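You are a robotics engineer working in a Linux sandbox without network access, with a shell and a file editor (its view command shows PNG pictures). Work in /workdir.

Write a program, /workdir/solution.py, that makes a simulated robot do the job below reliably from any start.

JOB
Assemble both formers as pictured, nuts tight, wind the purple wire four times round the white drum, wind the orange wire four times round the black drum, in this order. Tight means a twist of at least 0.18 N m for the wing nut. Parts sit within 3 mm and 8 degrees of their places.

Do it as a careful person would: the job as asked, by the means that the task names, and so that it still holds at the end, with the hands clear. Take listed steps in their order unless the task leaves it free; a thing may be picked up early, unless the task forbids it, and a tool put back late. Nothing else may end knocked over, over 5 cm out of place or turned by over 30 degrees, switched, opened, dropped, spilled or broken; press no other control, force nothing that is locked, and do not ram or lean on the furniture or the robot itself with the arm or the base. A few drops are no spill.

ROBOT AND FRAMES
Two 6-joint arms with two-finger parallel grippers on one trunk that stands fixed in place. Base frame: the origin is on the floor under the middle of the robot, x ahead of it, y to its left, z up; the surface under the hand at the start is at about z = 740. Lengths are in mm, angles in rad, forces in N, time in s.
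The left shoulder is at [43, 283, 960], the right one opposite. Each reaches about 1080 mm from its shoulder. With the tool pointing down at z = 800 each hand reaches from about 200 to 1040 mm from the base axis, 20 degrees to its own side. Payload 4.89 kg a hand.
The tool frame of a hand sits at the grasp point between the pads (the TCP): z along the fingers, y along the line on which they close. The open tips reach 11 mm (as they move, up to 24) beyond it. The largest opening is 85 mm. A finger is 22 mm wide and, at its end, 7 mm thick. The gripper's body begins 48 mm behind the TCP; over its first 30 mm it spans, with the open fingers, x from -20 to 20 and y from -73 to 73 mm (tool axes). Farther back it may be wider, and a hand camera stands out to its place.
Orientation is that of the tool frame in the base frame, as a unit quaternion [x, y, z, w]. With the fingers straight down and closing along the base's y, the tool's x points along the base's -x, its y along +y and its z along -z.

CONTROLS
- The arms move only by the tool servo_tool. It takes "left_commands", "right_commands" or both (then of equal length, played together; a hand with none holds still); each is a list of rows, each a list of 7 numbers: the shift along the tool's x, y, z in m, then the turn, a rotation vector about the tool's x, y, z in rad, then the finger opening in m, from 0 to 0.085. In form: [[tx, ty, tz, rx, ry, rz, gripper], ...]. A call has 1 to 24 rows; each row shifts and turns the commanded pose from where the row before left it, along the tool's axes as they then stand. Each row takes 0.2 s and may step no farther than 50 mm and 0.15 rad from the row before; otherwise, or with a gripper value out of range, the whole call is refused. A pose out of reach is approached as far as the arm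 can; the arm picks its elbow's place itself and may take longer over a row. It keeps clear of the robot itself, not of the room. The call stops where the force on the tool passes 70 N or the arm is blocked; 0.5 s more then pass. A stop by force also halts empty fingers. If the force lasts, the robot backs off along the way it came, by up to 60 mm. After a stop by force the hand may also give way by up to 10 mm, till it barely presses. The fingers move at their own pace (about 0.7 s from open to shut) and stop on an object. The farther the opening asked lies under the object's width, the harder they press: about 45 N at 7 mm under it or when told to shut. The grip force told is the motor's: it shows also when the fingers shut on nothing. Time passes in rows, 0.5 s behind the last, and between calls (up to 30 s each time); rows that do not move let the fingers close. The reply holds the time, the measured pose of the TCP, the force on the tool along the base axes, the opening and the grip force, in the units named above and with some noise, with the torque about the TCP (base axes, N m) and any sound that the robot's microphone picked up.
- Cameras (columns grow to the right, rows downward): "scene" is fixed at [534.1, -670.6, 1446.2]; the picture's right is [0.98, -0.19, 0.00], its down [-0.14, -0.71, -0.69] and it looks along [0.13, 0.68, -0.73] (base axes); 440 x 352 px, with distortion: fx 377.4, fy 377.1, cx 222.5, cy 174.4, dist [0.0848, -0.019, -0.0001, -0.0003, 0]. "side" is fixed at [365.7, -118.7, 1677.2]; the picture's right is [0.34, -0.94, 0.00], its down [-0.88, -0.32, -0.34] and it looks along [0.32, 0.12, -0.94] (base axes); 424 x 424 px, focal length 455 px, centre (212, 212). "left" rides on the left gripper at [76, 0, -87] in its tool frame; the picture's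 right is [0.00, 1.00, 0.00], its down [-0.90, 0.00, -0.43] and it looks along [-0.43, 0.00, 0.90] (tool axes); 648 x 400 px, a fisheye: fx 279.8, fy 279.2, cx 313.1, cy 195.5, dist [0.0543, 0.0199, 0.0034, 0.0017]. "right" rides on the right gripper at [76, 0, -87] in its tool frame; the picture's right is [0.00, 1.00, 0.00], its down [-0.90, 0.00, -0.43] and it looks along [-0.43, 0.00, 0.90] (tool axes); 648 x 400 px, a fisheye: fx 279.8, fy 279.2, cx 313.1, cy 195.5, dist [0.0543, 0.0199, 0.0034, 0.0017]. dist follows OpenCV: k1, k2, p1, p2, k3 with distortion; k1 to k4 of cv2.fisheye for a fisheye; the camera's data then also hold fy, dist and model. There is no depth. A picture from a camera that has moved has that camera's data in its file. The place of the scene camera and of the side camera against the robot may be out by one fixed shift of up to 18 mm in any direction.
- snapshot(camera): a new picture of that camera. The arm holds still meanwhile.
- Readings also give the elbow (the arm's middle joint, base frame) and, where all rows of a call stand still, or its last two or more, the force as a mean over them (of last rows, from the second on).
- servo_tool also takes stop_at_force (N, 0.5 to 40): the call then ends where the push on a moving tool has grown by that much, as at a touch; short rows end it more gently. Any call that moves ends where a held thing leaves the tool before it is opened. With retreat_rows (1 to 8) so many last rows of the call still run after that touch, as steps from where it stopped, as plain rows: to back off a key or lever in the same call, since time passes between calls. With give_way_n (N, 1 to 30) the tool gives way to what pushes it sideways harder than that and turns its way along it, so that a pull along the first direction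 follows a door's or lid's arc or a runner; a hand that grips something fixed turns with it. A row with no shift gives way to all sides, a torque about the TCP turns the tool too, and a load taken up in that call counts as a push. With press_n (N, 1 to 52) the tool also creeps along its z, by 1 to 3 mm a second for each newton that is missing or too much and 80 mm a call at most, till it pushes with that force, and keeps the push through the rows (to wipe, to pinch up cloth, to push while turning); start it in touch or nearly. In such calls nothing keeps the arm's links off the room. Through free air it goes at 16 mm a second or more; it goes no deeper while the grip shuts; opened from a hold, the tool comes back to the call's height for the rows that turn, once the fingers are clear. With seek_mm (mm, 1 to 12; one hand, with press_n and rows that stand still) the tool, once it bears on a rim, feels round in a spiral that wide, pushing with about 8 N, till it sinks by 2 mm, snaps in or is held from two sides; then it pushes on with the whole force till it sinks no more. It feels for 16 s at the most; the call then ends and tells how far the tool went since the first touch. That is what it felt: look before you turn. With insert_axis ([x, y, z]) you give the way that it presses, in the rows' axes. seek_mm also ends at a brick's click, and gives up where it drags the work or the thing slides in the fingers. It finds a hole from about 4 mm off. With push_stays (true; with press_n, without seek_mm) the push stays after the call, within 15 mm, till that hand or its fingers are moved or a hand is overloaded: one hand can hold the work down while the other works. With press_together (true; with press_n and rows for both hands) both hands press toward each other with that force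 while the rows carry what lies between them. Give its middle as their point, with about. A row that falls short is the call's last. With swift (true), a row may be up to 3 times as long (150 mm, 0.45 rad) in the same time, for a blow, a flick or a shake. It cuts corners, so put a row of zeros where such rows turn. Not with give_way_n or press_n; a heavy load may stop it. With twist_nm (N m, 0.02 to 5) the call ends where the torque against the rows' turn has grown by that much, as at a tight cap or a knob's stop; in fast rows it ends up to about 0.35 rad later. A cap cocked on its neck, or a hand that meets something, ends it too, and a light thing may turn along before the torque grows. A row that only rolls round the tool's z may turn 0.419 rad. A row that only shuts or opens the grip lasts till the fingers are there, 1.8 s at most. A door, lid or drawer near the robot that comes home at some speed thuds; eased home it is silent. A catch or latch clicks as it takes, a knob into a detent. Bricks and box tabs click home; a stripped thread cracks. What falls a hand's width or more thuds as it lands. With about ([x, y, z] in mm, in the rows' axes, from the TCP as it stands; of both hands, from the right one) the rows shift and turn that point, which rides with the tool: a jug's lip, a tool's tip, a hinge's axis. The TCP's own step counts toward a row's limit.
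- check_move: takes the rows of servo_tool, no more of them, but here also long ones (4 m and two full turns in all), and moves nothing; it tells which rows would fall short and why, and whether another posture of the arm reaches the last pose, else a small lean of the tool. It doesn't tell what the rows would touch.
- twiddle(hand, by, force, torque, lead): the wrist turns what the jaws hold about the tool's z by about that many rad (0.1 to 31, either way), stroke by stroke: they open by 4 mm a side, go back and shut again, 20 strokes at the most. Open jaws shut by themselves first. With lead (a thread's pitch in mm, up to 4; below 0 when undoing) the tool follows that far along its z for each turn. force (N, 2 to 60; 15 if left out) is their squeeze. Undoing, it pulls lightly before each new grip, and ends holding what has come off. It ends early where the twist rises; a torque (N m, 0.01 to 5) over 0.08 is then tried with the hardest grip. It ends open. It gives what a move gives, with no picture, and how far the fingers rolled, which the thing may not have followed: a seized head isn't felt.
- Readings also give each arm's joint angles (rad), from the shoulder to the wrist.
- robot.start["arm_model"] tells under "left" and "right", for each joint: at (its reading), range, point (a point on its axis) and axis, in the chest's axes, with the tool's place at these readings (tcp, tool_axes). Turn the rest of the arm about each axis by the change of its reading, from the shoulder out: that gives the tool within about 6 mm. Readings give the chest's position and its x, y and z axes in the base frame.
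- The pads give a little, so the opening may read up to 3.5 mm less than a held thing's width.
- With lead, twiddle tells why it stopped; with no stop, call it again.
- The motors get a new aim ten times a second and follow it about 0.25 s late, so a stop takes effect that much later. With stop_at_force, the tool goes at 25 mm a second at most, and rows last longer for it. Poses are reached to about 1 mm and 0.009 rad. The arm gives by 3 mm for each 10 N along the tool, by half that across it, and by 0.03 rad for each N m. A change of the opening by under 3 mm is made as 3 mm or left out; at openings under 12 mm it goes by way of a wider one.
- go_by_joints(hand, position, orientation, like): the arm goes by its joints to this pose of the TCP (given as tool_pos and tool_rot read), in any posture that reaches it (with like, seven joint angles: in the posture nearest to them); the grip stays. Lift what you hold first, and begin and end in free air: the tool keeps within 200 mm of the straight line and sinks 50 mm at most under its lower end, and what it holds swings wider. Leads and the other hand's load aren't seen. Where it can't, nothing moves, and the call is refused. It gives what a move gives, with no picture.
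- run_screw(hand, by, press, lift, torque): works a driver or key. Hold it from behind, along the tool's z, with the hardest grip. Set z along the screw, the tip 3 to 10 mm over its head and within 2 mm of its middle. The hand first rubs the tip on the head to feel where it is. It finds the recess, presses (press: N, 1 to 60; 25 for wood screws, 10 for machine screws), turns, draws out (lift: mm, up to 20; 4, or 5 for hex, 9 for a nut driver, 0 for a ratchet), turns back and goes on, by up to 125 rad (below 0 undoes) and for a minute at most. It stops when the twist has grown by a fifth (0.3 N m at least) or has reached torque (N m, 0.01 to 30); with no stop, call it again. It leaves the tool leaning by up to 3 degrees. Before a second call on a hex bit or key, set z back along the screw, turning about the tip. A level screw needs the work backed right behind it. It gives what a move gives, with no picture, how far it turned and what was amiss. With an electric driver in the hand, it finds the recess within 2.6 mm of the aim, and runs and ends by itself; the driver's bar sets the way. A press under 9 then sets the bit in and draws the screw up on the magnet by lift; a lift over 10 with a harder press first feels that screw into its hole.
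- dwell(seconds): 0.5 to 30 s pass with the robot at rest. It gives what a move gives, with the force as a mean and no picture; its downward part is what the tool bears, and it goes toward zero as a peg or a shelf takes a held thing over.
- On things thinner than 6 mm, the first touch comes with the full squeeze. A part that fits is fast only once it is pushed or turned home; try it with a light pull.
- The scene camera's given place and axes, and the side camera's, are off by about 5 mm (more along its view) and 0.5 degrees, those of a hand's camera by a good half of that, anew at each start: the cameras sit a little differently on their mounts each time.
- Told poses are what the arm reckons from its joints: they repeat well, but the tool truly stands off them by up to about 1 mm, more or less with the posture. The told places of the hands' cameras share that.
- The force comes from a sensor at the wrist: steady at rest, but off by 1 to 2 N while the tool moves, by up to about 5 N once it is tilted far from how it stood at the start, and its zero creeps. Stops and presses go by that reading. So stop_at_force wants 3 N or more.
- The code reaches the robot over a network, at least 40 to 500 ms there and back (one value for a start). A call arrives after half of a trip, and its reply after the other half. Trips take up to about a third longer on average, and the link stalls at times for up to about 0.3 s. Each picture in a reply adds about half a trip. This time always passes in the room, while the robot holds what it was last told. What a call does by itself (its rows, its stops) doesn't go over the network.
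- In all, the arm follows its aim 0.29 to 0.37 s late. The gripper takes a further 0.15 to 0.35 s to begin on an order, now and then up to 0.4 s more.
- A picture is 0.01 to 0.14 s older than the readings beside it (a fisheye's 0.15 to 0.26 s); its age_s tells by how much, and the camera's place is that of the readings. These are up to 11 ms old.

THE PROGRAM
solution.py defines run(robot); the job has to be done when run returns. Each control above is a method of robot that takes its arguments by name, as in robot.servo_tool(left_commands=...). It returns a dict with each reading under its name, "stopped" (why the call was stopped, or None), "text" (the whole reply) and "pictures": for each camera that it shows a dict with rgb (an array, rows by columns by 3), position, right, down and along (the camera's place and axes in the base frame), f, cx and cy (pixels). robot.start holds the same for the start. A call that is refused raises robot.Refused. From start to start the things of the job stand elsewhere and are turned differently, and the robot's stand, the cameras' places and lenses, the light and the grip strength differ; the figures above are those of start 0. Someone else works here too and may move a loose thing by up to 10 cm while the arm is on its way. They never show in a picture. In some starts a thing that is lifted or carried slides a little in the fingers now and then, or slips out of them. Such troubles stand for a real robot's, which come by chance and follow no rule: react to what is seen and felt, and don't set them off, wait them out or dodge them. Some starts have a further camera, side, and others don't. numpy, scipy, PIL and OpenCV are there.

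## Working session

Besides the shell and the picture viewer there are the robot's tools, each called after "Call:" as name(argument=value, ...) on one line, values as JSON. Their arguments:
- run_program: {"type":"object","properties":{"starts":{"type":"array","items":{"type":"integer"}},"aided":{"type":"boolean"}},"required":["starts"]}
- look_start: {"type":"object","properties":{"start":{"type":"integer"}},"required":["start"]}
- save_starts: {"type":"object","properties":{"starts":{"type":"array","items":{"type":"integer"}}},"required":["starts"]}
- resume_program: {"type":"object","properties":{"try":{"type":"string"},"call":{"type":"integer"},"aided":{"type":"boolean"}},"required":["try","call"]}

Start 0 reads:
time_s: 0.0
left_tool_pos: [576.1, 222.0, 1099.8]
left_tool_rot: [0.0, 1.0, 0.0, 0.0]
left_force: [0.0, 0.0, 0.0]
left_ft_torque: [0.0, 0.0, 0.0]
left_finger_gap: 85.2
left_finger_force: 0.1
left_joint angles: [0.12, 0.11, 0.0, 1.566, 1.676, 1.571, 0.12]
left_elbow: [104.9, 406.9, 1382.0]
right_tool_pos: [638.8, -266.7, 1110.1]
right_tool_rot: [0.0, 1.0, 0.0, 0.0]
right_force: [0.0, 0.0, 0.0]
right_ft_torque: [0.0, 0.0, 0.0]
right_finger_gap: 85.2
right_finger_force: 0.0
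right_joint angles: [0.033, 0.22, 0.0, 1.408, 1.628, 1.571, 0.035]
right_elbow: [152.0, -410.1, 1375.0]
chest position: [0.1, 0.0, 960.1]
chest axes: [[1.0, -0.0002, 0.0], [0.0002, 1.0, 0.0], [0.0, 0.0, 1.0]]
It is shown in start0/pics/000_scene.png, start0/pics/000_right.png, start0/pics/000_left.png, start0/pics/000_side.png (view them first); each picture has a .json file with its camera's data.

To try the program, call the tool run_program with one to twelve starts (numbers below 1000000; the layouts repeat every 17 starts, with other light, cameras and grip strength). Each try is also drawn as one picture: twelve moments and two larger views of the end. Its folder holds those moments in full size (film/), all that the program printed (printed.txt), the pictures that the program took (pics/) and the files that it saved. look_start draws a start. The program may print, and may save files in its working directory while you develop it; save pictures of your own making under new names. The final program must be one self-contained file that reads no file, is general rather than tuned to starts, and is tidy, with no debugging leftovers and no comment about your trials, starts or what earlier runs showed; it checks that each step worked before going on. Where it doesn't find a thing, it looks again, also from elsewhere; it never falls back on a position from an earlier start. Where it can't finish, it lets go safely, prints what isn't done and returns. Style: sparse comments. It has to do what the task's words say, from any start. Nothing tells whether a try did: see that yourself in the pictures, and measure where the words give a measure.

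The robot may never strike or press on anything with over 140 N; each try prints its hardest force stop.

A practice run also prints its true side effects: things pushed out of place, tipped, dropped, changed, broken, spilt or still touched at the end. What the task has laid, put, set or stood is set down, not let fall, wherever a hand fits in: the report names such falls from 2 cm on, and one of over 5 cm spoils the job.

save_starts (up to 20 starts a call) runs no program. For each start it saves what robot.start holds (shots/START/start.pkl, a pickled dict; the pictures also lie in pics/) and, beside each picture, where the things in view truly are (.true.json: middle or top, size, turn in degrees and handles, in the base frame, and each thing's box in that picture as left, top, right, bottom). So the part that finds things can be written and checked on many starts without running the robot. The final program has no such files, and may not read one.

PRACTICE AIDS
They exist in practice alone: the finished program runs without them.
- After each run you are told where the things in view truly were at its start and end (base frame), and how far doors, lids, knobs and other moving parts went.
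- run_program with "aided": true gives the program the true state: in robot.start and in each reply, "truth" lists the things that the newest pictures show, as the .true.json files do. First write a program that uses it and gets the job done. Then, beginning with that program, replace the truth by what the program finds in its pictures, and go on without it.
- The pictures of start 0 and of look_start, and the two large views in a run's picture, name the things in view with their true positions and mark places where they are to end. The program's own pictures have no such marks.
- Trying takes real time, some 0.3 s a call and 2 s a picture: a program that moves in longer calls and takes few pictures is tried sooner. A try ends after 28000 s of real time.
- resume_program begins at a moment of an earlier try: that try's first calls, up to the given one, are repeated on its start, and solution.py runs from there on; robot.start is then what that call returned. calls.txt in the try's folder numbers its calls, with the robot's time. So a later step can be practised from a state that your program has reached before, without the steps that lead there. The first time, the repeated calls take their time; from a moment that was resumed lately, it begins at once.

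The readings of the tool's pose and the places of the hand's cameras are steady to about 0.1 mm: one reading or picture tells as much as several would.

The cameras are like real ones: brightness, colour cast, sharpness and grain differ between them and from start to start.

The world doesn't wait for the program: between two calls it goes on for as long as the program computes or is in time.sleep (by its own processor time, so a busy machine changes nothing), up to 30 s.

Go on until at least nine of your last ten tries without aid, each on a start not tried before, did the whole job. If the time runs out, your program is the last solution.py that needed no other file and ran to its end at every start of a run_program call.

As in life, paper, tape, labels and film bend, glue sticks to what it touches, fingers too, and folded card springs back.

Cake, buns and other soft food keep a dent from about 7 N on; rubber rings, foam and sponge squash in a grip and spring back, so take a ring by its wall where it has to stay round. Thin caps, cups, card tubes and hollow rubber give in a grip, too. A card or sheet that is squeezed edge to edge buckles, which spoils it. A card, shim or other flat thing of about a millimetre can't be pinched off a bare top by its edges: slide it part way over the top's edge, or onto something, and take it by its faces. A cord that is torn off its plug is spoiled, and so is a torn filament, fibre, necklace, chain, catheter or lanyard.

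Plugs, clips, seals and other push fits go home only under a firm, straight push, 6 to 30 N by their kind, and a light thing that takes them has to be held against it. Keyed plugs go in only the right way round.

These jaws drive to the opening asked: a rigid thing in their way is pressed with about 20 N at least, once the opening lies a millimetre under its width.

```bash
cd /workdir; ls -laR . | head -50; for f in start0/pics/*.json; do echo $f; cat $f; echo; done; nproc; free -g; python3 -V
```

```text
.:
total 16
drwxr-xr-x  4 agent agent 4096 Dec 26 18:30 .
drwxr-xr-x 22 root  root  4096 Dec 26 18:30 ..
drwxr-xr-x  2 agent agent 4096 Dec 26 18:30 pics
drwxr-xr-x  3 agent agent 4096 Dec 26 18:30 start0

./pics:
total 8
drwxr-xr-x 2 agent agent 4096 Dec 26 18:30 .
drwxr-xr-x 4 agent agent 4096 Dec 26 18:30 ..

./start0:
total 12
drwxr-xr-x 3 agent agent 4096 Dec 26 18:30 .
drwxr-xr-x 4 agent agent 4096 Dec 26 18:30 ..
drwxr-xr-x 2 agent agent 4096 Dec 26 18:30 pics

./start0/pics:
total 1148
drwxr-xr-x 2 agent agent   4096 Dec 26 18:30 .
drwxr-xr-x 3 agent agent   4096 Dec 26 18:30 ..
-rw-r--r-- 1 agent agent    270 Jan  1  1970 000_left.json
-rw-r--r-- 1 agent agent 285461 Jan  1  1970 000_left.png
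-rw-r--r-- 1 agent agent    270 Jan  1  1970 000_right.json
-rw-r--r-- 1 agent agent 367266 Jan  1  1970 000_right.png
-rw-r--r-- 1 agent agent    274 Jan  1  1970 000_scene.json
-rw-r--r-- 1 agent agent 201489 Jan  1  1970 000_scene.png
-rw-r--r-- 1 agent agent    197 Jan  1  1970 000_side.json
-rw-r--r-- 1 agent agent 287664 Jan  1  1970 000_side.png
start0/pics/000_left.json
{"position": [499.5, 222.9, 1186.3], "right": [-0.0005, 1.0, -0.0017], "down": [0.9023, 0.0012, 0.4311], "along": [0.4311, -0.0013, -0.9023], "f": 279.8, "cx": 313.1, "cy": 195.5, "fy": 279.2, "dist": [0.0543, 0.0199, 0.0034, 0.0017], "model": "fisheye", "age_s": 0.222}
start0/pics/000_right.json
{"position": [562.0, -266.2, 1196.6], "right": [-0.0005, 1.0, -0.0018], "down": [0.9027, 0.0012, 0.4302], "along": [0.4302, -0.0014, -0.9027], "f": 279.8, "cx": 313.1, "cy": 195.5, "fy": 279.2, "dist": [0.0543, 0.0199, 0.0034, 0.0017], "model": "fisheye", "age_s": 0.23}
start0/pics/000_scene.json
{"position": [534.1, -670.6, 1446.2], "right": [0.982, -0.1888, 0.0], "down": [-0.137, -0.7127, -0.6879], "along": [0.1299, 0.6755, -0.7258], "f": 377.4, "cx": 222.5, "cy": 174.4, "fy": 377.1, "dist": [0.0848, -0.019, -0.0001, -0.0003, 0], "model": "radial", "age_s": 0.105}
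start0/pics/000_side.json
{"position": [365.7, -118.7, 1677.2], "right": [0.3431, -0.9393, 0.0], "down": [-0.8822, -0.3222, -0.3434], "along": [0.3225, 0.1178, -0.9392], "f": 455.3, "cx": 212.0, "cy": 212.0, "age_s": 0.101}
2
               total        used        free      shared  buff/cache   available
Mem:               3           0           3           0           0           3
Swap:              0           0           0
Python 3.13.15
```

View /workdir/start0/pics/000_scene.png

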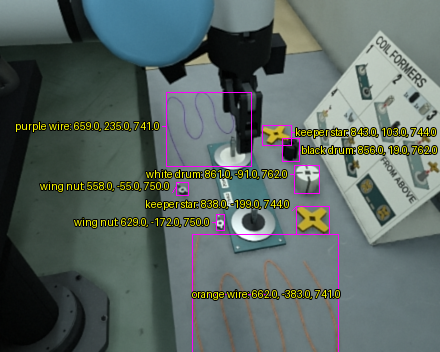

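View /workdir/start0/pics/000_right.png

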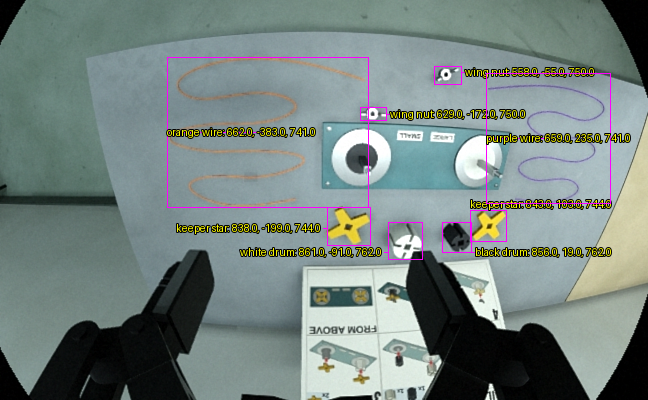

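View /workdir/start0/pics/000_left.png

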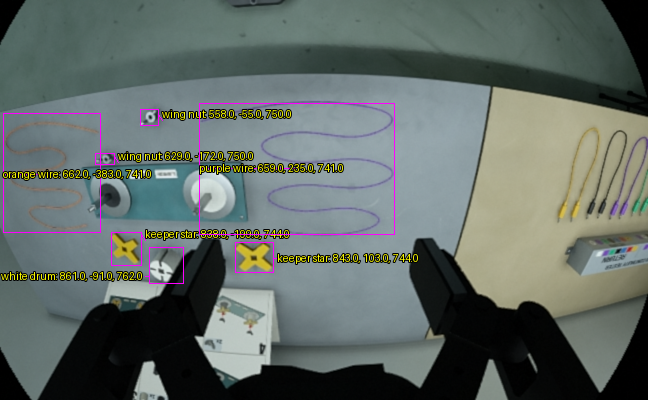

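View /workdir/start0/pics/000_side.png

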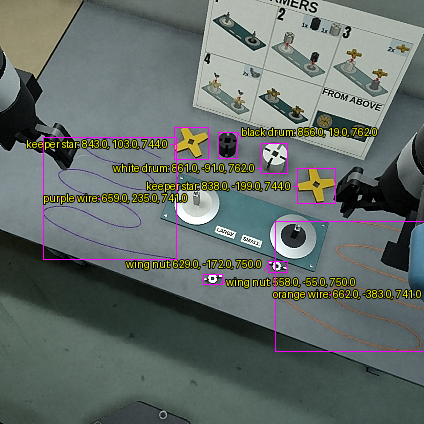

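Call:
save_starts(starts=[0,1,2,3,4,5,6,7,8,9,10,11,12,13,14,15,16])

```text
shots/0: start.pkl, pics/000_scene.true.json, pics/000_right.true.json, pics/000_left.true.json, pics/000_side.true.json
shots/1: start.pkl, pics/000_scene.true.json, pics/000_right.true.json, pics/000_left.true.json, pics/000_side.true.json
shots/2: start.pkl, pics/000_scene.true.json, pics/000_right.true.json, pics/000_left.true.json, pics/000_side.true.json
shots/3: start.pkl, pics/000_scene.true.json, pics/000_right.true.json, pics/000_left.true.json, pics/000_side.true.json
shots/4: start.pkl, pics/000_scene.true.json, pics/000_right.true.json, pics/000_left.true.json, pics/000_side.true.json
shots/5: start.pkl, pics/000_scene.true.json, pics/000_right.true.json, pics/000_left.true.json, pics/000_side.true.json
shots/6: start.pkl, pics/000_scene.true.json, pics/000_right.true.json, pics/000_left.true.json, pics/000_side.true.json
shots/7: start.pkl, pics/000_scene.true.json, pics/000_right.true.json, pics/000_left.true.json, pics/000_side.true.json
shots/8: start.pkl, pics/000_scene.true.json, pics/000_right.true.json, pics/000_left.true.json, pics/000_side.true.json
shots/9: start.pkl, pics/000_scene.true.json, pics/000_right.true.json, pics/000_left.true.json, pics/000_side.true.json
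shots/10: start.pkl, pics/000_scene.true.json, pics/000_right.true.json, pics/000_left.true.json, pics/000_side.true.json
shots/11: start.pkl, pics/000_scene.true.json, pics/000_right.true.json, pics/000_left.true.json, pics/000_side.true.json
shots/12: start.pkl, pics/000_scene.true.json, pics/000_right.true.json, pics/000_left.true.json, pics/000_side.true.json
shots/13: start.pkl, pics/000_scene.true.json, pics/000_right.true.json, pics/000_left.true.json, pics/000_side.true.json
shots/14: start.pkl, pics/000_scene.true.json, pics/000_right.true.json, pics/000_left.true.json, pics/000_side.true.json
shots/15: start.pkl, pics/000_scene.true.json, pics/000_right.true.json, pics/000_left.true.json, pics/000_side.true.json
shots/16: start.pkl, pics/000_scene.true.json, pics/000_right.true.json, pics/000_left.true.json, pics/000_side.true.json
```

```bash
cd /workdir; ls shots/0/pics shots/1/pics; cat shots/0/pics/000_right.true.json; echo; python3 -c "
import pickle
d=pickle.load(open('shots/0/start.pkl','rb'))
for k,v in d.items():
    if k=='pictures':
        for c,p in v.items(): print(c,{a:(b.shape if hasattr(b,'shape') and b.ndim>1 else b) for a,b in p.items()})
    else: print(k,v)
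"; pip list 2>/dev/null
```

```text
shots/0/pics:
000_left.json
000_left.png
000_left.true.json
000_right.json
000_right.png
000_right.true.json
000_scene.json
000_scene.png
000_scene.true.json
000_side.json
000_side.png
000_side.true.json

shots/1/pics:
000_left.json
000_left.png
000_left.true.json
000_right.json
000_right.png
000_right.true.json
000_scene.json
000_scene.png
000_scene.true.json
000_side.json
000_side.png
000_side.true.json
{"time_s": 0.0, "things": [{"name": "white drum", "centre": [861.0, -91.0, 762.0], "size": [54.0, 54.0, 45.0], "yaw": 79.0, "tilt": 0, "foot_top_z": [740.0, 785.0], "box": [388, 222, 422, 259]}, {"name": "keeper star", "centre": [843.0, 103.0, 744.0], "size": [69.0, 69.0, 9.0], "yaw": -88.0, "tilt": 0, "foot_top_z": [740.0, 749.0], "box": [470, 210, 506, 241]}, {"name": "black drum", "centre": [856.0, 19.0, 762.0], "size": [42.0, 42.0, 45.0], "yaw": -75.0, "tilt": 0, "foot_top_z": [740.0, 785.0], "box": [442, 222, 471, 252]}, {"name": "keeper star", "centre": [838.0, -199.0, 744.0], "size": [69.0, 69.0, 9.0], "yaw": 164.0, "tilt": 0, "foot_top_z": [740.0, 749.0], "box": [327, 207, 370, 245]}, {"name": "wing nut", "centre": [629.0, -172.0, 750.0], "size": [40.0, 18.0, 20.0], "yaw": 90.0, "tilt": 0, "foot_top_z": [740.0, 760.0], "box": [360, 107, 386, 120]}, {"name": "wing nut", "centre": [558.0, -55.0, 750.0], "size": [40.0, 18.0, 20.0], "yaw": 122.0, "tilt": 0, "foot_top_z": [740.0, 760.0], "box": [434, 66, 461, 84]}, {"name": "purple wire", "centre": [659.0, 235.0, 741.0], "corners": [[783.0, 155.0, 741.0], [770.0, 340.0, 741.0], [566.0, 346.0, 741.0], [573.0, 35.0, 741.0]], "top_z": 741.0, "box": [486, 73, 610, 203]}, {"name": "orange wire", "centre": [662.0, -383.0, 741.0], "corners": [[784.0, -295.0, 741.0], [577.0, -185.0, 741.0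], [564.0, -479.0, 741.0], [761.0, -493.0, 741.0]], "top_z": 741.0, "box": [167, 57, 368, 207]}]}
stopped None
text time_s: 0.0
left_tool_pos: [576.1, 222.0, 1099.8]
left_tool_rot: [0.0, 1.0, 0.0, 0.0]
left_force: [0.0, 0.0, 0.0]
left_ft_torque: [0.0, 0.0, 0.0]
left_finger_gap: 85.2
left_finger_force: 0.1
left_joint angles: [0.12, 0.11, 0.0, 1.566, 1.676, 1.571, 0.12]
left_elbow: [104.9, 406.9, 1382.0]
right_tool_pos: [638.8, -266.7, 1110.1]
right_tool_rot: [0.0, 1.0, 0.0, 0.0]
right_force: [0.0, 0.0, 0.0]
right_ft_torque: [0.0, 0.0, 0.0]
right_finger_gap: 85.2
right_finger_force: 0.0
right_joint angles: [0.033, 0.22, 0.0, 1.408, 1.628, 1.571, 0.035]
right_elbow: [152.0, -410.1, 1375.0]
chest position: [0.1, 0.0, 960.1]
chest axes: [[1.0, -0.0002, 0.0], [0.0002, 1.0, 0.0], [0.0, 0.0, 1.0]]
time_s 0.0
left_tool_pos [576.1, 222.0, 1099.8]
left_tool_rot [0.0, 1.0, 0.0, 0.0]
left_force [0.0, 0.0, 0.0]
left_ft_torque [0.0, 0.0, 0.0]
left_finger_gap 85.2
left_finger_force 0.1
left_joint angles [0.12, 0.11, 0.0, 1.566, 1.676, 1.571, 0.12]
left_elbow [104.9, 406.9, 1382.0]
right_tool_pos [638.8, -266.7, 1110.1]
right_tool_rot [0.0, 1.0, 0.0, 0.0]
right_force [0.0, 0.0, 0.0]
right_ft_torque [0.0, 0.0, 0.0]
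right_finger_gap 85.2
right_finger_force 0.0
right_joint angles [0.033, 0.22, 0.0, 1.408, 1.628, 1.571, 0.035]
right_elbow [152.0, -410.1, 1375.0]
chest position [0.1, 0.0, 960.1]
chest axes [[1.0, -0.0002, 0.0], [0.0002, 1.0, 0.0], [0.0, 0.0, 1.0]]
scene {'position': array([ 534.1, -670.6, 1446.2]), 'right': array([ 0.982 , -0.1888,  0.    ]), 'down': array([-0.137 , -0.7127, -0.6879]), 'along': array([ 0.1299,  0.6755, -0.7258]), 'f': 377.4, 'cx': 222.5, 'cy': 174.4, 'fy': 377.1, 'dist': array([ 0.0848, -0.019 , -0.0001, -0.0003,  0.    ]), 'model': 'radial', 'age_s': 0.105, 'rgb': (352, 440, 3)}
right {'position': array([ 562. , -266.2, 1196.6]), 'right': array([-5.0e-04,  1.0e+00, -1.8e-03]), 'down': array([0.9027, 0.0012, 0.4302]), 'along': array([ 0.4302, -0.0014, -0.9027]), 'f': 279.8, 'cx': 313.1, 'cy': 195.5, 'fy': 279.2, 'dist': array([0.0543, 0.0199, 0.0034, 0.0017]), 'model': 'fisheye', 'age_s': 0.23, 'rgb': (400, 648, 3)}
left {'position': array([ 499.5,  222.9, 1186.3]), 'right': array([-5.0e-04,  1.0e+00, -1.7e-03]), 'down': array([0.9023, 0.0012, 0.4311]), 'along': array([ 0.4311, -0.0013, -0.9023]), 'f': 279.8, 'cx': 313.1, 'cy': 195.5, 'fy': 279.2, 'dist': array([0.0543, 0.0199, 0.0034, 0.0017]), 'model': 'fisheye', 'age_s': 0.222, 'rgb': (400, 648, 3)}
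side {'position': array([ 365.7, -118.7, 1677.2]), 'right': array([ 0.3431, -0.9393,  0.    ]), 'down': array([-0.8822, -0.3222, -0.3434]), 'along': array([ 0.3225,  0.1178, -0.9392]), 'f': 455.3, 'cx': 212.0, 'cy': 212.0, 'age_s': 0.101, 'rgb': (424, 424, 3)}
arm_model {'left': {'at': [0.1213, 0.10908, 0.0, 1.56591, 1.67552, 1.57045, 0.12095], 'range': [[-2.96706, 2.96706], [-1.65806, 1.95477], [0.0, 0.0], [0.03491, 2.86234], [-1.15192, 4.76475], [-2.96706, 2.96706], [-3.05433, 3.05433]], 'point': [[60.0, 420.0, 0.0], [43.3, 283.0, 0.0], [43.3, 283.0, 0.0], [105.1, 407.5, 422.5], [492.1, 360.3, 381.7], [476.7, 234.2, 381.7], [576.0, 222.1, 281.7]], 'axis': [[0.0, 0.0, -1.0], [0.1209, 0.9927, 0.0], [0.0, 0.0, 0.0], [0.1209, 0.9927, 0.0], [-0.1209, -0.9927, 0.0], [0.9927, -0.1209, 0.0005], [-0.0004, 0.0004, 1.0]], 'slides': [False, False, False, False, False, False, False], 'tcp': [576.1, 222.0, 139.7], 'tool_axes': [[-1.0, 0.0003, -0.0004], [0.0003, 1.0, -0.0004], [0.0004, -0.0004, -1.0]]}, 'right': {'at': [0.03368, 0.21974, 0.0, 1.409, 1.62822, 1.57115, 0.03403], 'range': [[-2.96706, 2.96706], [-1.65806, 1.95477], [0.0, 0.0], [0.03491, 2.86234], [-1.15192, 4.76475], [-2.96706, 2.96706], [-3.05433, 3.05433]], 'point': [[60.0, -420.0, 0.0], [55.3, -282.1, 0.0], [55.3, -282.1, 0.0], [152.4, -409.9, 414.8], [543.5, -396.7, 392.1], [539.2, -269.8, 392.1], [639.1, -266.4, 292.0]], 'axis': [[0.0, 0.0, 1.0], [-0.0337, 0.9994, 0.0], [0.0, 0.0, 0.0], [-0.0337, 0.9994, 0.0], [0.0337, -0.9994, 0.0], [-0.9994, -0.0337, 0.0006], [-0.0005, -0.0004, -1.0]], 'slides': [False, False, False, False, False, False, False], 'tcp': [639.0, -266.5, 150.0], 'tool_axes': [[-1.0, 0.0003, 0.0005], [0.0003, 1.0, -0.0004], [-0.0005, -0.0004, -1.0]]}}
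```

```bash
cd /workdir; python3 -c "
import json,glob,pickle
for s in range(17):
    d=pickle.load(open(f'shots/{s}/start.pkl','rb'))
    th={}
    for f in glob.glob(f'shots/{s}/pics/*.true.json'):
        for t in json.load(open(f))['things']:
            th[(t['name'],tuple(t['centre']))]=t
    print('==',s,list(d['pictures']),d['left_tool_pos'],d['left_tool_rot'],d['right_tool_pos'],d['right_tool_rot'],d['chest position'])
    for k in sorted(th):
        t=th[k]; print('   ',t['name'],t['centre'],t.get('size'),t.get('yaw'),t.get('corners',''))
"; python3 -c "
import cv2,scipy,numpy,PIL;print(cv2.__version__,scipy.__version__,numpy.__version__)
try:
  import matplotlib; print('mpl')
except Exception as e: print(e)
try:
  import mujoco; print('mj')
except Exception as e: print(e)"
```

```text
== 0 ['scene', 'right', 'left', 'side'] [576.1, 222.0, 1099.8] [0.0, 1.0, 0.0, 0.0] [638.8, -266.7, 1110.1] [0.0, 1.0, 0.0, 0.0] [0.1, 0.0, 960.1]
    black drum [856.0, 19.0, 762.0] [42.0, 42.0, 45.0] -75.0 
    keeper star [838.0, -199.0, 744.0] [69.0, 69.0, 9.0] 164.0 
    keeper star [843.0, 103.0, 744.0] [69.0, 69.0, 9.0] -88.0 
    orange wire [662.0, -383.0, 741.0] None None [[784.0, -295.0, 741.0], [577.0, -185.0, 741.0], [564.0, -479.0, 741.0], [761.0, -493.0, 741.0]]
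    purple wire [659.0, 235.0, 741.0] None None [[783.0, 155.0, 741.0], [770.0, 340.0, 741.0], [566.0, 346.0, 741.0], [573.0, 35.0, 741.0]]
    white drum [861.0, -91.0, 762.0] [54.0, 54.0, 45.0] 79.0 
    wing nut [558.0, -55.0, 750.0] [40.0, 18.0, 20.0] 122.0 
    wing nut [629.0, -172.0, 750.0] [40.0, 18.0, 20.0] 90.0 
== 1 ['scene', 'right', 'left', 'side'] [543.0, 140.1, 1044.9] [0.0, 1.0, 0.0, 0.0] [578.0, -342.8, 1098.4] [0.0, 1.0, 0.0, 0.0] [-0.1, -0.1, 959.9]
    black drum [621.0, -19.0, 762.0] [42.0, 42.0, 45.0] 11.0 
    keeper star [803.0, 98.0, 744.0] [69.0, 69.0, 9.0] -85.0 
    keeper star [860.0, -348.0, 744.0] [69.0, 69.0, 9.0] 39.0 
    orange wire [662.0, -383.0, 741.0] None None [[784.0, -295.0, 741.0], [577.0, -185.0, 741.0], [564.0, -479.0, 741.0], [761.0, -493.0, 741.0]]
    purple wire [659.0, 235.0, 741.0] None None [[783.0, 155.0, 741.0], [770.0, 340.0, 741.0], [566.0, 346.0, 741.0], [573.0, 35.0, 741.0]]
    white drum [789.0, -123.0, 762.0] [54.0, 54.0, 45.0] 102.0 
    wing nut [584.0, -129.0, 750.0] [40.0, 18.0, 20.0] -90.0 
    wing nut [779.0, 10.0, 750.0] [40.0, 18.0, 20.0] 140.0 
== 2 ['scene', 'right', 'left', 'side'] [640.0, 288.5, 1116.3] [0.0, 1.0, 0.0, 0.0] [546.5, -126.7, 1077.5] [0.001, 1.0, 0.001, 0.0] [-0.0, -0.1, 960.2]
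    black drum [952.0, 337.0, 762.0] [42.0, 42.0, 45.0] 32.0 
    keeper star [903.0, 125.0, 744.0] [69.0, 69.0, 9.0] 157.0 
    keeper star [959.0, -231.0, 744.0] [69.0, 69.0, 9.0] 80.0 
    orange wire [762.0, -283.0, 741.0] None None [[884.0, -196.0, 741.0], [677.0, -85.0, 741.0], [664.0, -379.0, 741.0], [861.0, -394.0, 741.0]]
    purple wire [759.0, 335.0, 741.0] None None [[883.0, 255.0, 741.0], [870.0, 440.0, 741.0], [666.0, 446.0, 741.0], [673.0, 135.0, 741.0]]
    white drum [690.0, 75.0, 762.0] [54.0, 54.0, 45.0] 57.0 
    wing nut [651.0, -62.0, 750.0] [40.0, 18.0, 20.0] 25.0 
    wing nut [722.0, -61.0, 750.0] [40.0, 18.0, 20.0] 60.0 
== 3 ['scene', 'right', 'left', 'side'] [568.6, 281.8, 1066.9] [-0.001, 1.0, 0.0, 0.0] [565.7, -213.9, 1036.1] [-0.001, 1.0, 0.0, -0.001] [0.1, 0.0, 960.0]
    black drum [871.0, 81.0, 762.0] [42.0, 42.0, 45.0] 52.0 
    keeper star [832.0, -202.0, 744.0] [69.0, 69.0, 9.0] 89.0 
    keeper star [844.0, 180.0, 744.0] [69.0, 69.0, 9.0] 87.0 
    orange wire [662.0, -333.0, 741.0] None None [[784.0, -245.0, 741.0], [577.0, -135.0, 741.0], [564.0, -429.0, 741.0], [761.0, -443.0, 741.0]]
    purple wire [659.0, 285.0, 741.0] None None [[783.0, 205.0, 741.0], [770.0, 390.0, 741.0], [566.0, 396.0, 741.0], [573.0, 85.0, 741.0]]
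    white drum [857.0, -82.0, 762.0] [54.0, 54.0, 45.0] 81.0 
    wing nut [594.0, -23.0, 750.0] [40.0, 18.0, 20.0] 60.0 
    wing nut [791.0, -53.0, 750.0] [40.0, 18.0, 20.0] 90.0 
== 4 ['scene', 'right', 'left', 'side'] [625.5, 187.1, 1072.7] [0.0, 1.0, 0.0, 0.0] [659.5, -365.4, 1018.6] [0.0, 1.0, -0.001, 0.001] [0.0, 0.0, 960.1]
    black drum [904.0, -6.0, 762.0] [42.0, 42.0, 45.0] -91.0 
    keeper star [932.0, -249.0, 744.0] [69.0, 69.0, 9.0] 174.0 
    keeper star [932.0, 183.0, 744.0] [69.0, 69.0, 9.0] -177.0 
    orange wire [762.0, -383.0, 741.0] None None [[884.0, -296.0, 741.0], [677.0, -185.0, 741.0], [664.0, -479.0, 741.0], [861.0, -494.0, 741.0]]
    purple wire [759.0, 235.0, 741.0] None None [[883.0, 155.0, 741.0], [870.0, 340.0, 741.0], [666.0, 346.0, 741.0], [673.0, 35.0, 741.0]]
    white drum [891.0, -148.0, 762.0] [54.0, 54.0, 45.0] -178.0 
    wing nut [665.0, -51.0, 750.0] [40.0, 18.0, 20.0] -25.0 
    wing nut [727.0, 31.0, 750.0] [40.0, 18.0, 20.0] 117.0 
== 5 ['scene', 'right', 'left', 'side'] [625.0, 180.7, 1086.1] [0.0, 1.0, 0.0, 0.001] [614.9, -350.8, 1089.7] [0.0, 1.0, 0.0, 0.001] [-0.0, -0.0, 959.9]
    black drum [619.0, -215.0, 762.0] [42.0, 42.0, 45.0] 128.0 
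    keeper star [840.0, 165.0, 744.0] [69.0, 69.0, 9.0] -162.0 
    keeper star [860.0, -281.0, 744.0] [69.0, 69.0, 9.0] -33.0 
    orange wire [662.0, -383.0, 741.0] None None [[784.0, -295.0, 741.0], [577.0, -185.0, 741.0], [564.0, -479.0, 741.0], [761.0, -493.0, 741.0]]
    purple wire [659.0, 235.0, 741.0] None None [[783.0, 155.0, 741.0], [770.0, 340.0, 741.0], [566.0, 346.0, 741.0], [573.0, 35.0, 741.0]]
    white drum [801.0, -135.0, 762.0] [54.0, 54.0, 45.0] -22.0 
    wing nut [611.0, -112.0, 750.0] [40.0, 18.0, 20.0] 29.0 
    wing nut [789.0, 1.0, 750.0] [40.0, 18.0, 20.0] 53.0 
== 6 ['scene', 'right', 'left', 'side'] [533.3, 172.6, 1089.7] [0.0, 1.0, 0.0, 0.0] [683.9, -271.7, 1026.6] [0.001, 1.0, 0.0, 0.0] [0.0, 0.1, 959.9]
    black drum [884.0, 44.0, 762.0] [42.0, 42.0, 45.0] -174.0 
    keeper star [924.0, -126.0, 744.0] [69.0, 69.0, 9.0] -56.0 
    keeper star [952.0, 141.0, 744.0] [69.0, 69.0, 9.0] 23.0 
    orange wire [762.0, -333.0, 741.0] None None [[884.0, -246.0, 741.0], [677.0, -135.0, 741.0], [664.0, -429.0, 741.0], [861.0, -444.0, 741.0]]
    purple wire [759.0, 285.0, 741.0] None None [[883.0, 205.0, 741.0], [870.0, 390.0, 741.0], [666.0, 396.0, 741.0], [673.0, 85.0, 741.0]]
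    white drum [960.0, -16.0, 762.0] [54.0, 54.0, 45.0] 121.0 
    wing nut [705.0, -127.0, 750.0] [40.0, 18.0, 20.0] 18.0 
    wing nut [731.0, -7.0, 750.0] [40.0, 18.0, 20.0] -67.0 
== 7 ['scene', 'right', 'left', 'side'] [539.2, 154.0, 1039.6] [0.0, 1.0, 0.0, 0.0] [490.1, -271.9, 1106.5] [0.0, 1.0, 0.0, 0.001] [0.0, 0.1, 960.0]
    black drum [839.0, -133.0, 762.0] [42.0, 42.0, 45.0] -152.0 
    keeper star [870.0, -6.0, 744.0] [69.0, 69.0, 9.0] -49.0 
    keeper star [891.0, -335.0, 744.0] [69.0, 69.0, 9.0] 172.0 
    orange wire [712.0, -433.0, 741.0] None None [[834.0, -346.0, 741.0], [627.0, -235.0, 741.0], [614.0, -529.0, 741.0], [811.0, -544.0, 741.0]]
    purple wire [709.0, 185.0, 741.0] None None [[833.0, 105.0, 741.0], [820.0, 290.0, 741.0], [616.0, 296.0, 741.0], [623.0, -15.0, 741.0]]
    white drum [920.0, -221.0, 762.0] [54.0, 54.0, 45.0] 105.0 
    wing nut [644.0, -153.0, 750.0] [40.0, 18.0, 20.0] 150.0 
    wing nut [677.0, -211.0, 750.0] [40.0, 18.0, 20.0] -27.0 
== 8 ['scene', 'right', 'left', 'side'] [558.6, 299.4, 1032.4] [0.0, 1.0, 0.0, 0.0] [652.7, -309.1, 1049.5] [0.0, 1.0, 0.0, 0.0] [0.0, 0.1, 960.1]
    black drum [721.0, -74.0, 762.0] [42.0, 42.0, 45.0] 85.0 
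    keeper star [949.0, 233.0, 744.0] [69.0, 69.0, 9.0] -8.0 
    keeper star [988.0, -225.0, 744.0] [69.0, 69.0, 9.0] 19.0 
    orange wire [762.0, -283.0, 741.0] None None [[884.0, -196.0, 741.0], [677.0, -85.0, 741.0], [664.0, -379.0, 741.0], [861.0, -394.0, 741.0]]
    purple wire [759.0, 335.0, 741.0] None None [[883.0, 255.0, 741.0], [870.0, 440.0, 741.0], [666.0, 446.0, 741.0], [673.0, 135.0, 741.0]]
    white drum [905.0, 112.0, 762.0] [54.0, 54.0, 45.0] -152.0 
    wing nut [676.0, 36.0, 750.0] [40.0, 18.0, 20.0] -163.0 
    wing nut [951.0, -55.0, 750.0] [40.0, 18.0, 20.0] 161.0 
== 9 ['scene', 'right', 'left', 'side'] [536.3, 162.3, 1045.4] [0.0, 1.0, -0.001, 0.001] [599.2, -285.8, 1085.2] [0.0, 1.0, 0.0, 0.0] [-0.1, -0.0, 959.8]
    black drum [970.0, -35.0, 762.0] [42.0, 42.0, 45.0] -126.0 
    keeper star [913.0, -218.0, 744.0] [69.0, 69.0, 9.0] 125.0 
    keeper star [918.0, 92.0, 744.0] [69.0, 69.0, 9.0] 1.0 
    orange wire [762.0, -383.0, 741.0] None None [[884.0, -296.0, 741.0], [677.0, -185.0, 741.0], [664.0, -479.0, 741.0], [861.0, -494.0, 741.0]]
    purple wire [759.0, 235.0, 741.0] None None [[883.0, 155.0, 741.0], [870.0, 340.0, 741.0], [666.0, 346.0, 741.0], [673.0, 35.0, 741.0]]
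    white drum [716.0, -177.0, 762.0] [54.0, 54.0, 45.0] -89.0 
    wing nut [642.0, -124.0, 750.0] [40.0, 18.0, 20.0] -83.0 
    wing nut [693.0, -35.0, 750.0] [40.0, 18.0, 20.0] 98.0 
== 10 ['scene', 'right', 'left', 'side'] [544.0, 133.9, 1063.6] [-0.001, 1.0, -0.002, -0.001] [534.5, -357.1, 1076.7] [0.0, 1.0, 0.0, 0.001] [-0.0, -0.1, 959.9]
    black drum [911.0, 176.0, 762.0] [42.0, 42.0, 45.0] 10.0 
    keeper star [805.0, -235.0, 744.0] [69.0, 69.0, 9.0] -46.0 
    keeper star [832.0, -122.0, 744.0] [69.0, 69.0, 9.0] 108.0 
    orange wire [662.0, -383.0, 741.0] None None [[784.0, -295.0, 741.0], [577.0, -185.0, 741.0], [564.0, -479.0, 741.0], [761.0, -493.0, 741.0]]
    purple wire [659.0, 235.0, 741.0] None None [[783.0, 155.0, 741.0], [770.0, 340.0, 741.0], [566.0, 346.0, 741.0], [573.0, 35.0, 741.0]]
    white drum [877.0, -371.0, 762.0] [54.0, 54.0, 45.0] 25.0 
    wing nut [566.0, -31.0, 750.0] [40.0, 18.0, 20.0] 85.0 
    wing nut [619.0, -51.0, 750.0] [40.0, 18.0, 20.0] -113.0 
== 11 ['scene', 'right', 'left', 'side'] [524.8, 197.4, 1054.0] [0.0, 1.0, 0.0, 0.0] [630.0, -292.6, 1053.9] [0.0, 1.0, 0.0, 0.0] [0.1, -0.1, 960.0]
    black drum [798.0, -153.0, 762.0] [42.0, 42.0, 45.0] -75.0 
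    keeper star [810.0, 131.0, 744.0] [69.0, 69.0, 9.0] 110.0 
    keeper star [859.0, -289.0, 744.0] [69.0, 69.0, 9.0] 130.0 
    orange wire [662.0, -333.0, 741.0] None None [[784.0, -245.0, 741.0], [577.0, -135.0, 741.0], [564.0, -429.0, 741.0], [761.0, -443.0, 741.0]]
    purple wire [659.0, 285.0, 741.0] None None [[783.0, 205.0, 741.0], [770.0, 390.0, 741.0], [566.0, 396.0, 741.0], [573.0, 85.0, 741.0]]
    white drum [823.0, 23.0, 762.0] [54.0, 54.0, 45.0] -173.0 
    wing nut [616.0, -23.0, 750.0] [40.0, 18.0, 20.0] 51.0 
    wing nut [624.0, -111.0, 750.0] [40.0, 18.0, 20.0] -132.0 
== 12 ['scene', 'right', 'left', 'side'] [651.7, 212.9, 1067.1] [0.0, 1.0, 0.0, 0.0] [524.5, -197.6, 1032.6] [0.0, 1.0, 0.0, 0.0] [0.1, 0.2, 960.0]
    black drum [883.0, 75.0, 762.0] [42.0, 42.0, 45.0] -163.0 
    keeper star [928.0, -227.0, 744.0] [69.0, 69.0, 9.0] -46.0 
    keeper star [937.0, 215.0, 744.0] [69.0, 69.0, 9.0] 170.0 
    orange wire [762.0, -383.0, 741.0] None None [[884.0, -296.0, 741.0], [677.0, -185.0, 741.0], [664.0, -479.0, 741.0], [861.0, -494.0, 741.0]]
    purple wire [759.0, 235.0, 741.0] None None [[883.0, 155.0, 741.0], [870.0, 340.0, 741.0], [666.0, 346.0, 741.0], [673.0, 35.0, 741.0]]
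    white drum [943.0, -32.0, 762.0] [54.0, 54.0, 45.0] -24.0 
    wing nut [684.0, -100.0, 750.0] [40.0, 18.0, 20.0] -70.0 
    wing nut [700.0, -11.0, 750.0] [40.0, 18.0, 20.0] -51.0 
== 13 ['scene', 'right', 'left', 'side'] [551.6, 257.6, 1060.3] [0.0, 1.0, 0.0, 0.001] [526.7, -192.5, 1023.1] [0.0, 1.0, 0.0, 0.0] [0.0, 0.1, 959.8]
    black drum [817.0, 144.0, 762.0] [42.0, 42.0, 45.0] 110.0 
    keeper star [821.0, -90.0, 744.0] [69.0, 69.0, 9.0] -165.0 
    keeper star [844.0, 283.0, 744.0] [69.0, 69.0, 9.0] 44.0 
    orange wire [662.0, -233.0, 741.0] None None [[784.0, -145.0, 741.0], [577.0, -35.0, 741.0], [564.0, -329.0, 741.0], [761.0, -343.0, 741.0]]
    purple wire [659.0, 385.0, 741.0] None None [[783.0, 305.0, 741.0], [770.0, 490.0, 741.0], [566.0, 496.0, 741.0], [573.0, 185.0, 741.0]]
    white drum [834.0, 26.0, 762.0] [54.0, 54.0, 45.0] 110.0 
    wing nut [587.0, 12.0, 750.0] [40.0, 18.0, 20.0] 110.0 
    wing nut [625.0, 173.0, 750.0] [40.0, 18.0, 20.0] -131.0 
== 14 ['scene', 'right', 'left', 'side'] [546.6, 123.9, 1057.9] [0.0, 1.0, 0.0, 0.0] [592.0, -356.2, 1115.9] [0.0, 1.0, 0.0, 0.0] [-0.2, 0.1, 959.7]
    black drum [917.0, 39.0, 762.0] [42.0, 42.0, 45.0] -55.0 
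    keeper star [946.0, 128.0, 744.0] [69.0, 69.0, 9.0] 172.0 
    keeper star [948.0, -317.0, 744.0] [69.0, 69.0, 9.0] -126.0 
    orange wire [762.0, -433.0, 741.0] None None [[884.0, -345.0, 741.0], [677.0, -235.0, 741.0], [664.0, -529.0, 741.0], [861.0, -543.0, 741.0]]
    purple wire [759.0, 185.0, 741.0] None None [[883.0, 105.0, 741.0], [870.0, 290.0, 741.0], [666.0, 296.0, 741.0], [673.0, -15.0, 741.0]]
    white drum [889.0, -174.0, 762.0] [54.0, 54.0, 45.0] 158.0 
    wing nut [681.0, -112.0, 750.0] [40.0, 18.0, 20.0] -167.0 
    wing nut [700.0, -182.0, 750.0] [40.0, 18.0, 20.0] 97.0 
== 15 ['scene', 'right', 'left', 'side'] [546.7, 124.1, 1044.4] [0.0, 1.0, 0.0, 0.0] [604.9, -257.2, 1086.5] [0.0, 1.0, 0.0, 0.0] [0.0, -0.2, 960.0]
    black drum [892.0, 17.0, 762.0] [42.0, 42.0, 45.0] -93.0 
    keeper star [892.0, 162.0, 744.0] [69.0, 69.0, 9.0] 178.0 
    keeper star [901.0, -254.0, 744.0] [69.0, 69.0, 9.0] -79.0 
    orange wire [712.0, -383.0, 741.0] None None [[834.0, -296.0, 741.0], [627.0, -185.0, 741.0], [614.0, -479.0, 741.0], [811.0, -494.0, 741.0]]
    purple wire [709.0, 235.0, 741.0] None None [[833.0, 155.0, 741.0], [820.0, 340.0, 741.0], [616.0, 346.0, 741.0], [623.0, 35.0, 741.0]]
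    white drum [932.0, -151.0, 762.0] [54.0, 54.0, 45.0] -14.0 
    wing nut [629.0, -132.0, 750.0] [40.0, 18.0, 20.0] 62.0 
    wing nut [825.0, -122.0, 750.0] [40.0, 18.0, 20.0] -83.0 
== 16 ['scene', 'right', 'left', 'side'] [643.9, 298.4, 1021.0] [0.0, 1.0, 0.0, 0.0] [690.1, -290.0, 1047.3] [0.0, 1.0, 0.0, 0.0] [0.2, 0.0, 959.9]
    black drum [893.0, 83.0, 762.0] [42.0, 42.0, 45.0] -115.0 
    keeper star [914.0, 232.0, 744.0] [69.0, 69.0, 9.0] -113.0 
    keeper star [915.0, -168.0, 744.0] [69.0, 69.0, 9.0] 47.0 
    orange wire [712.0, -283.0, 741.0] None None [[834.0, -196.0, 741.0], [627.0, -85.0, 741.0], [614.0, -379.0, 741.0], [811.0, -394.0, 741.0]]
    purple wire [709.0, 335.0, 741.0] None None [[833.0, 255.0, 741.0], [820.0, 440.0, 741.0], [616.0, 446.0, 741.0], [623.0, 135.0, 741.0]]
    white drum [854.0, 6.0, 762.0] [54.0, 54.0, 45.0] 11.0 
    wing nut [601.0, 19.0, 750.0] [40.0, 18.0, 20.0] -52.0 
    wing nut [637.0, 75.0, 750.0] [40.0, 18.0, 20.0] -25.0 
4.12.0 1.16.1 2.3.5
No module named 'matplotlib'
mj
```

```bash
cd /workdir; mkdir -p v; python3 -c "
import cv2,numpy as np
for cam in ['right','left']:
  ims=[cv2.imread(f'shots/{s}/pics/000_{cam}.png') for s in range(1,10)]
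  cv2.imwrite(f'v/m_{cam}.png',np.vstack([np.hstack(ims[i*3:i*3+3]) for i in range(3)]))
ims=[cv2.imread(f'shots/{s}/pics/000_side.png') for s in range(0,12)]
print([i.shape for i in ims])
ims=[cv2.resize(i,(424,424)) for i in ims]
cv2.imwrite(f'v/m_side.png',np.vstack([np.hstack(ims[i*4:i*4+4]) for i in range(3)]))
ims=[cv2.imread(f'shots/{s}/pics/000_scene.png') for s in range(0,12)]
print([i.shape for i in ims])
ims=[cv2.resize(i,(440,352)) for i in ims]
cv2.imwrite(f'v/m_scene.png',np.vstack([np.hstack(ims[i*4:i*4+4]) for i in range(3)]))
"
```

```text
[(424, 424, 3), (424, 424, 3), (424, 424, 3), (424, 424, 3), (424, 424, 3), (424, 424, 3), (424, 424, 3), (424, 424, 3), (424, 424, 3), (424, 424, 3), (424, 424, 3), (424, 424, 3)]
[(352, 440, 3), (352, 440, 3), (352, 440, 3), (352, 440, 3), (352, 440, 3), (352, 440, 3), (352, 440, 3), (352, 440, 3), (352, 440, 3), (352, 440, 3), (352, 440, 3), (352, 440, 3)]
```

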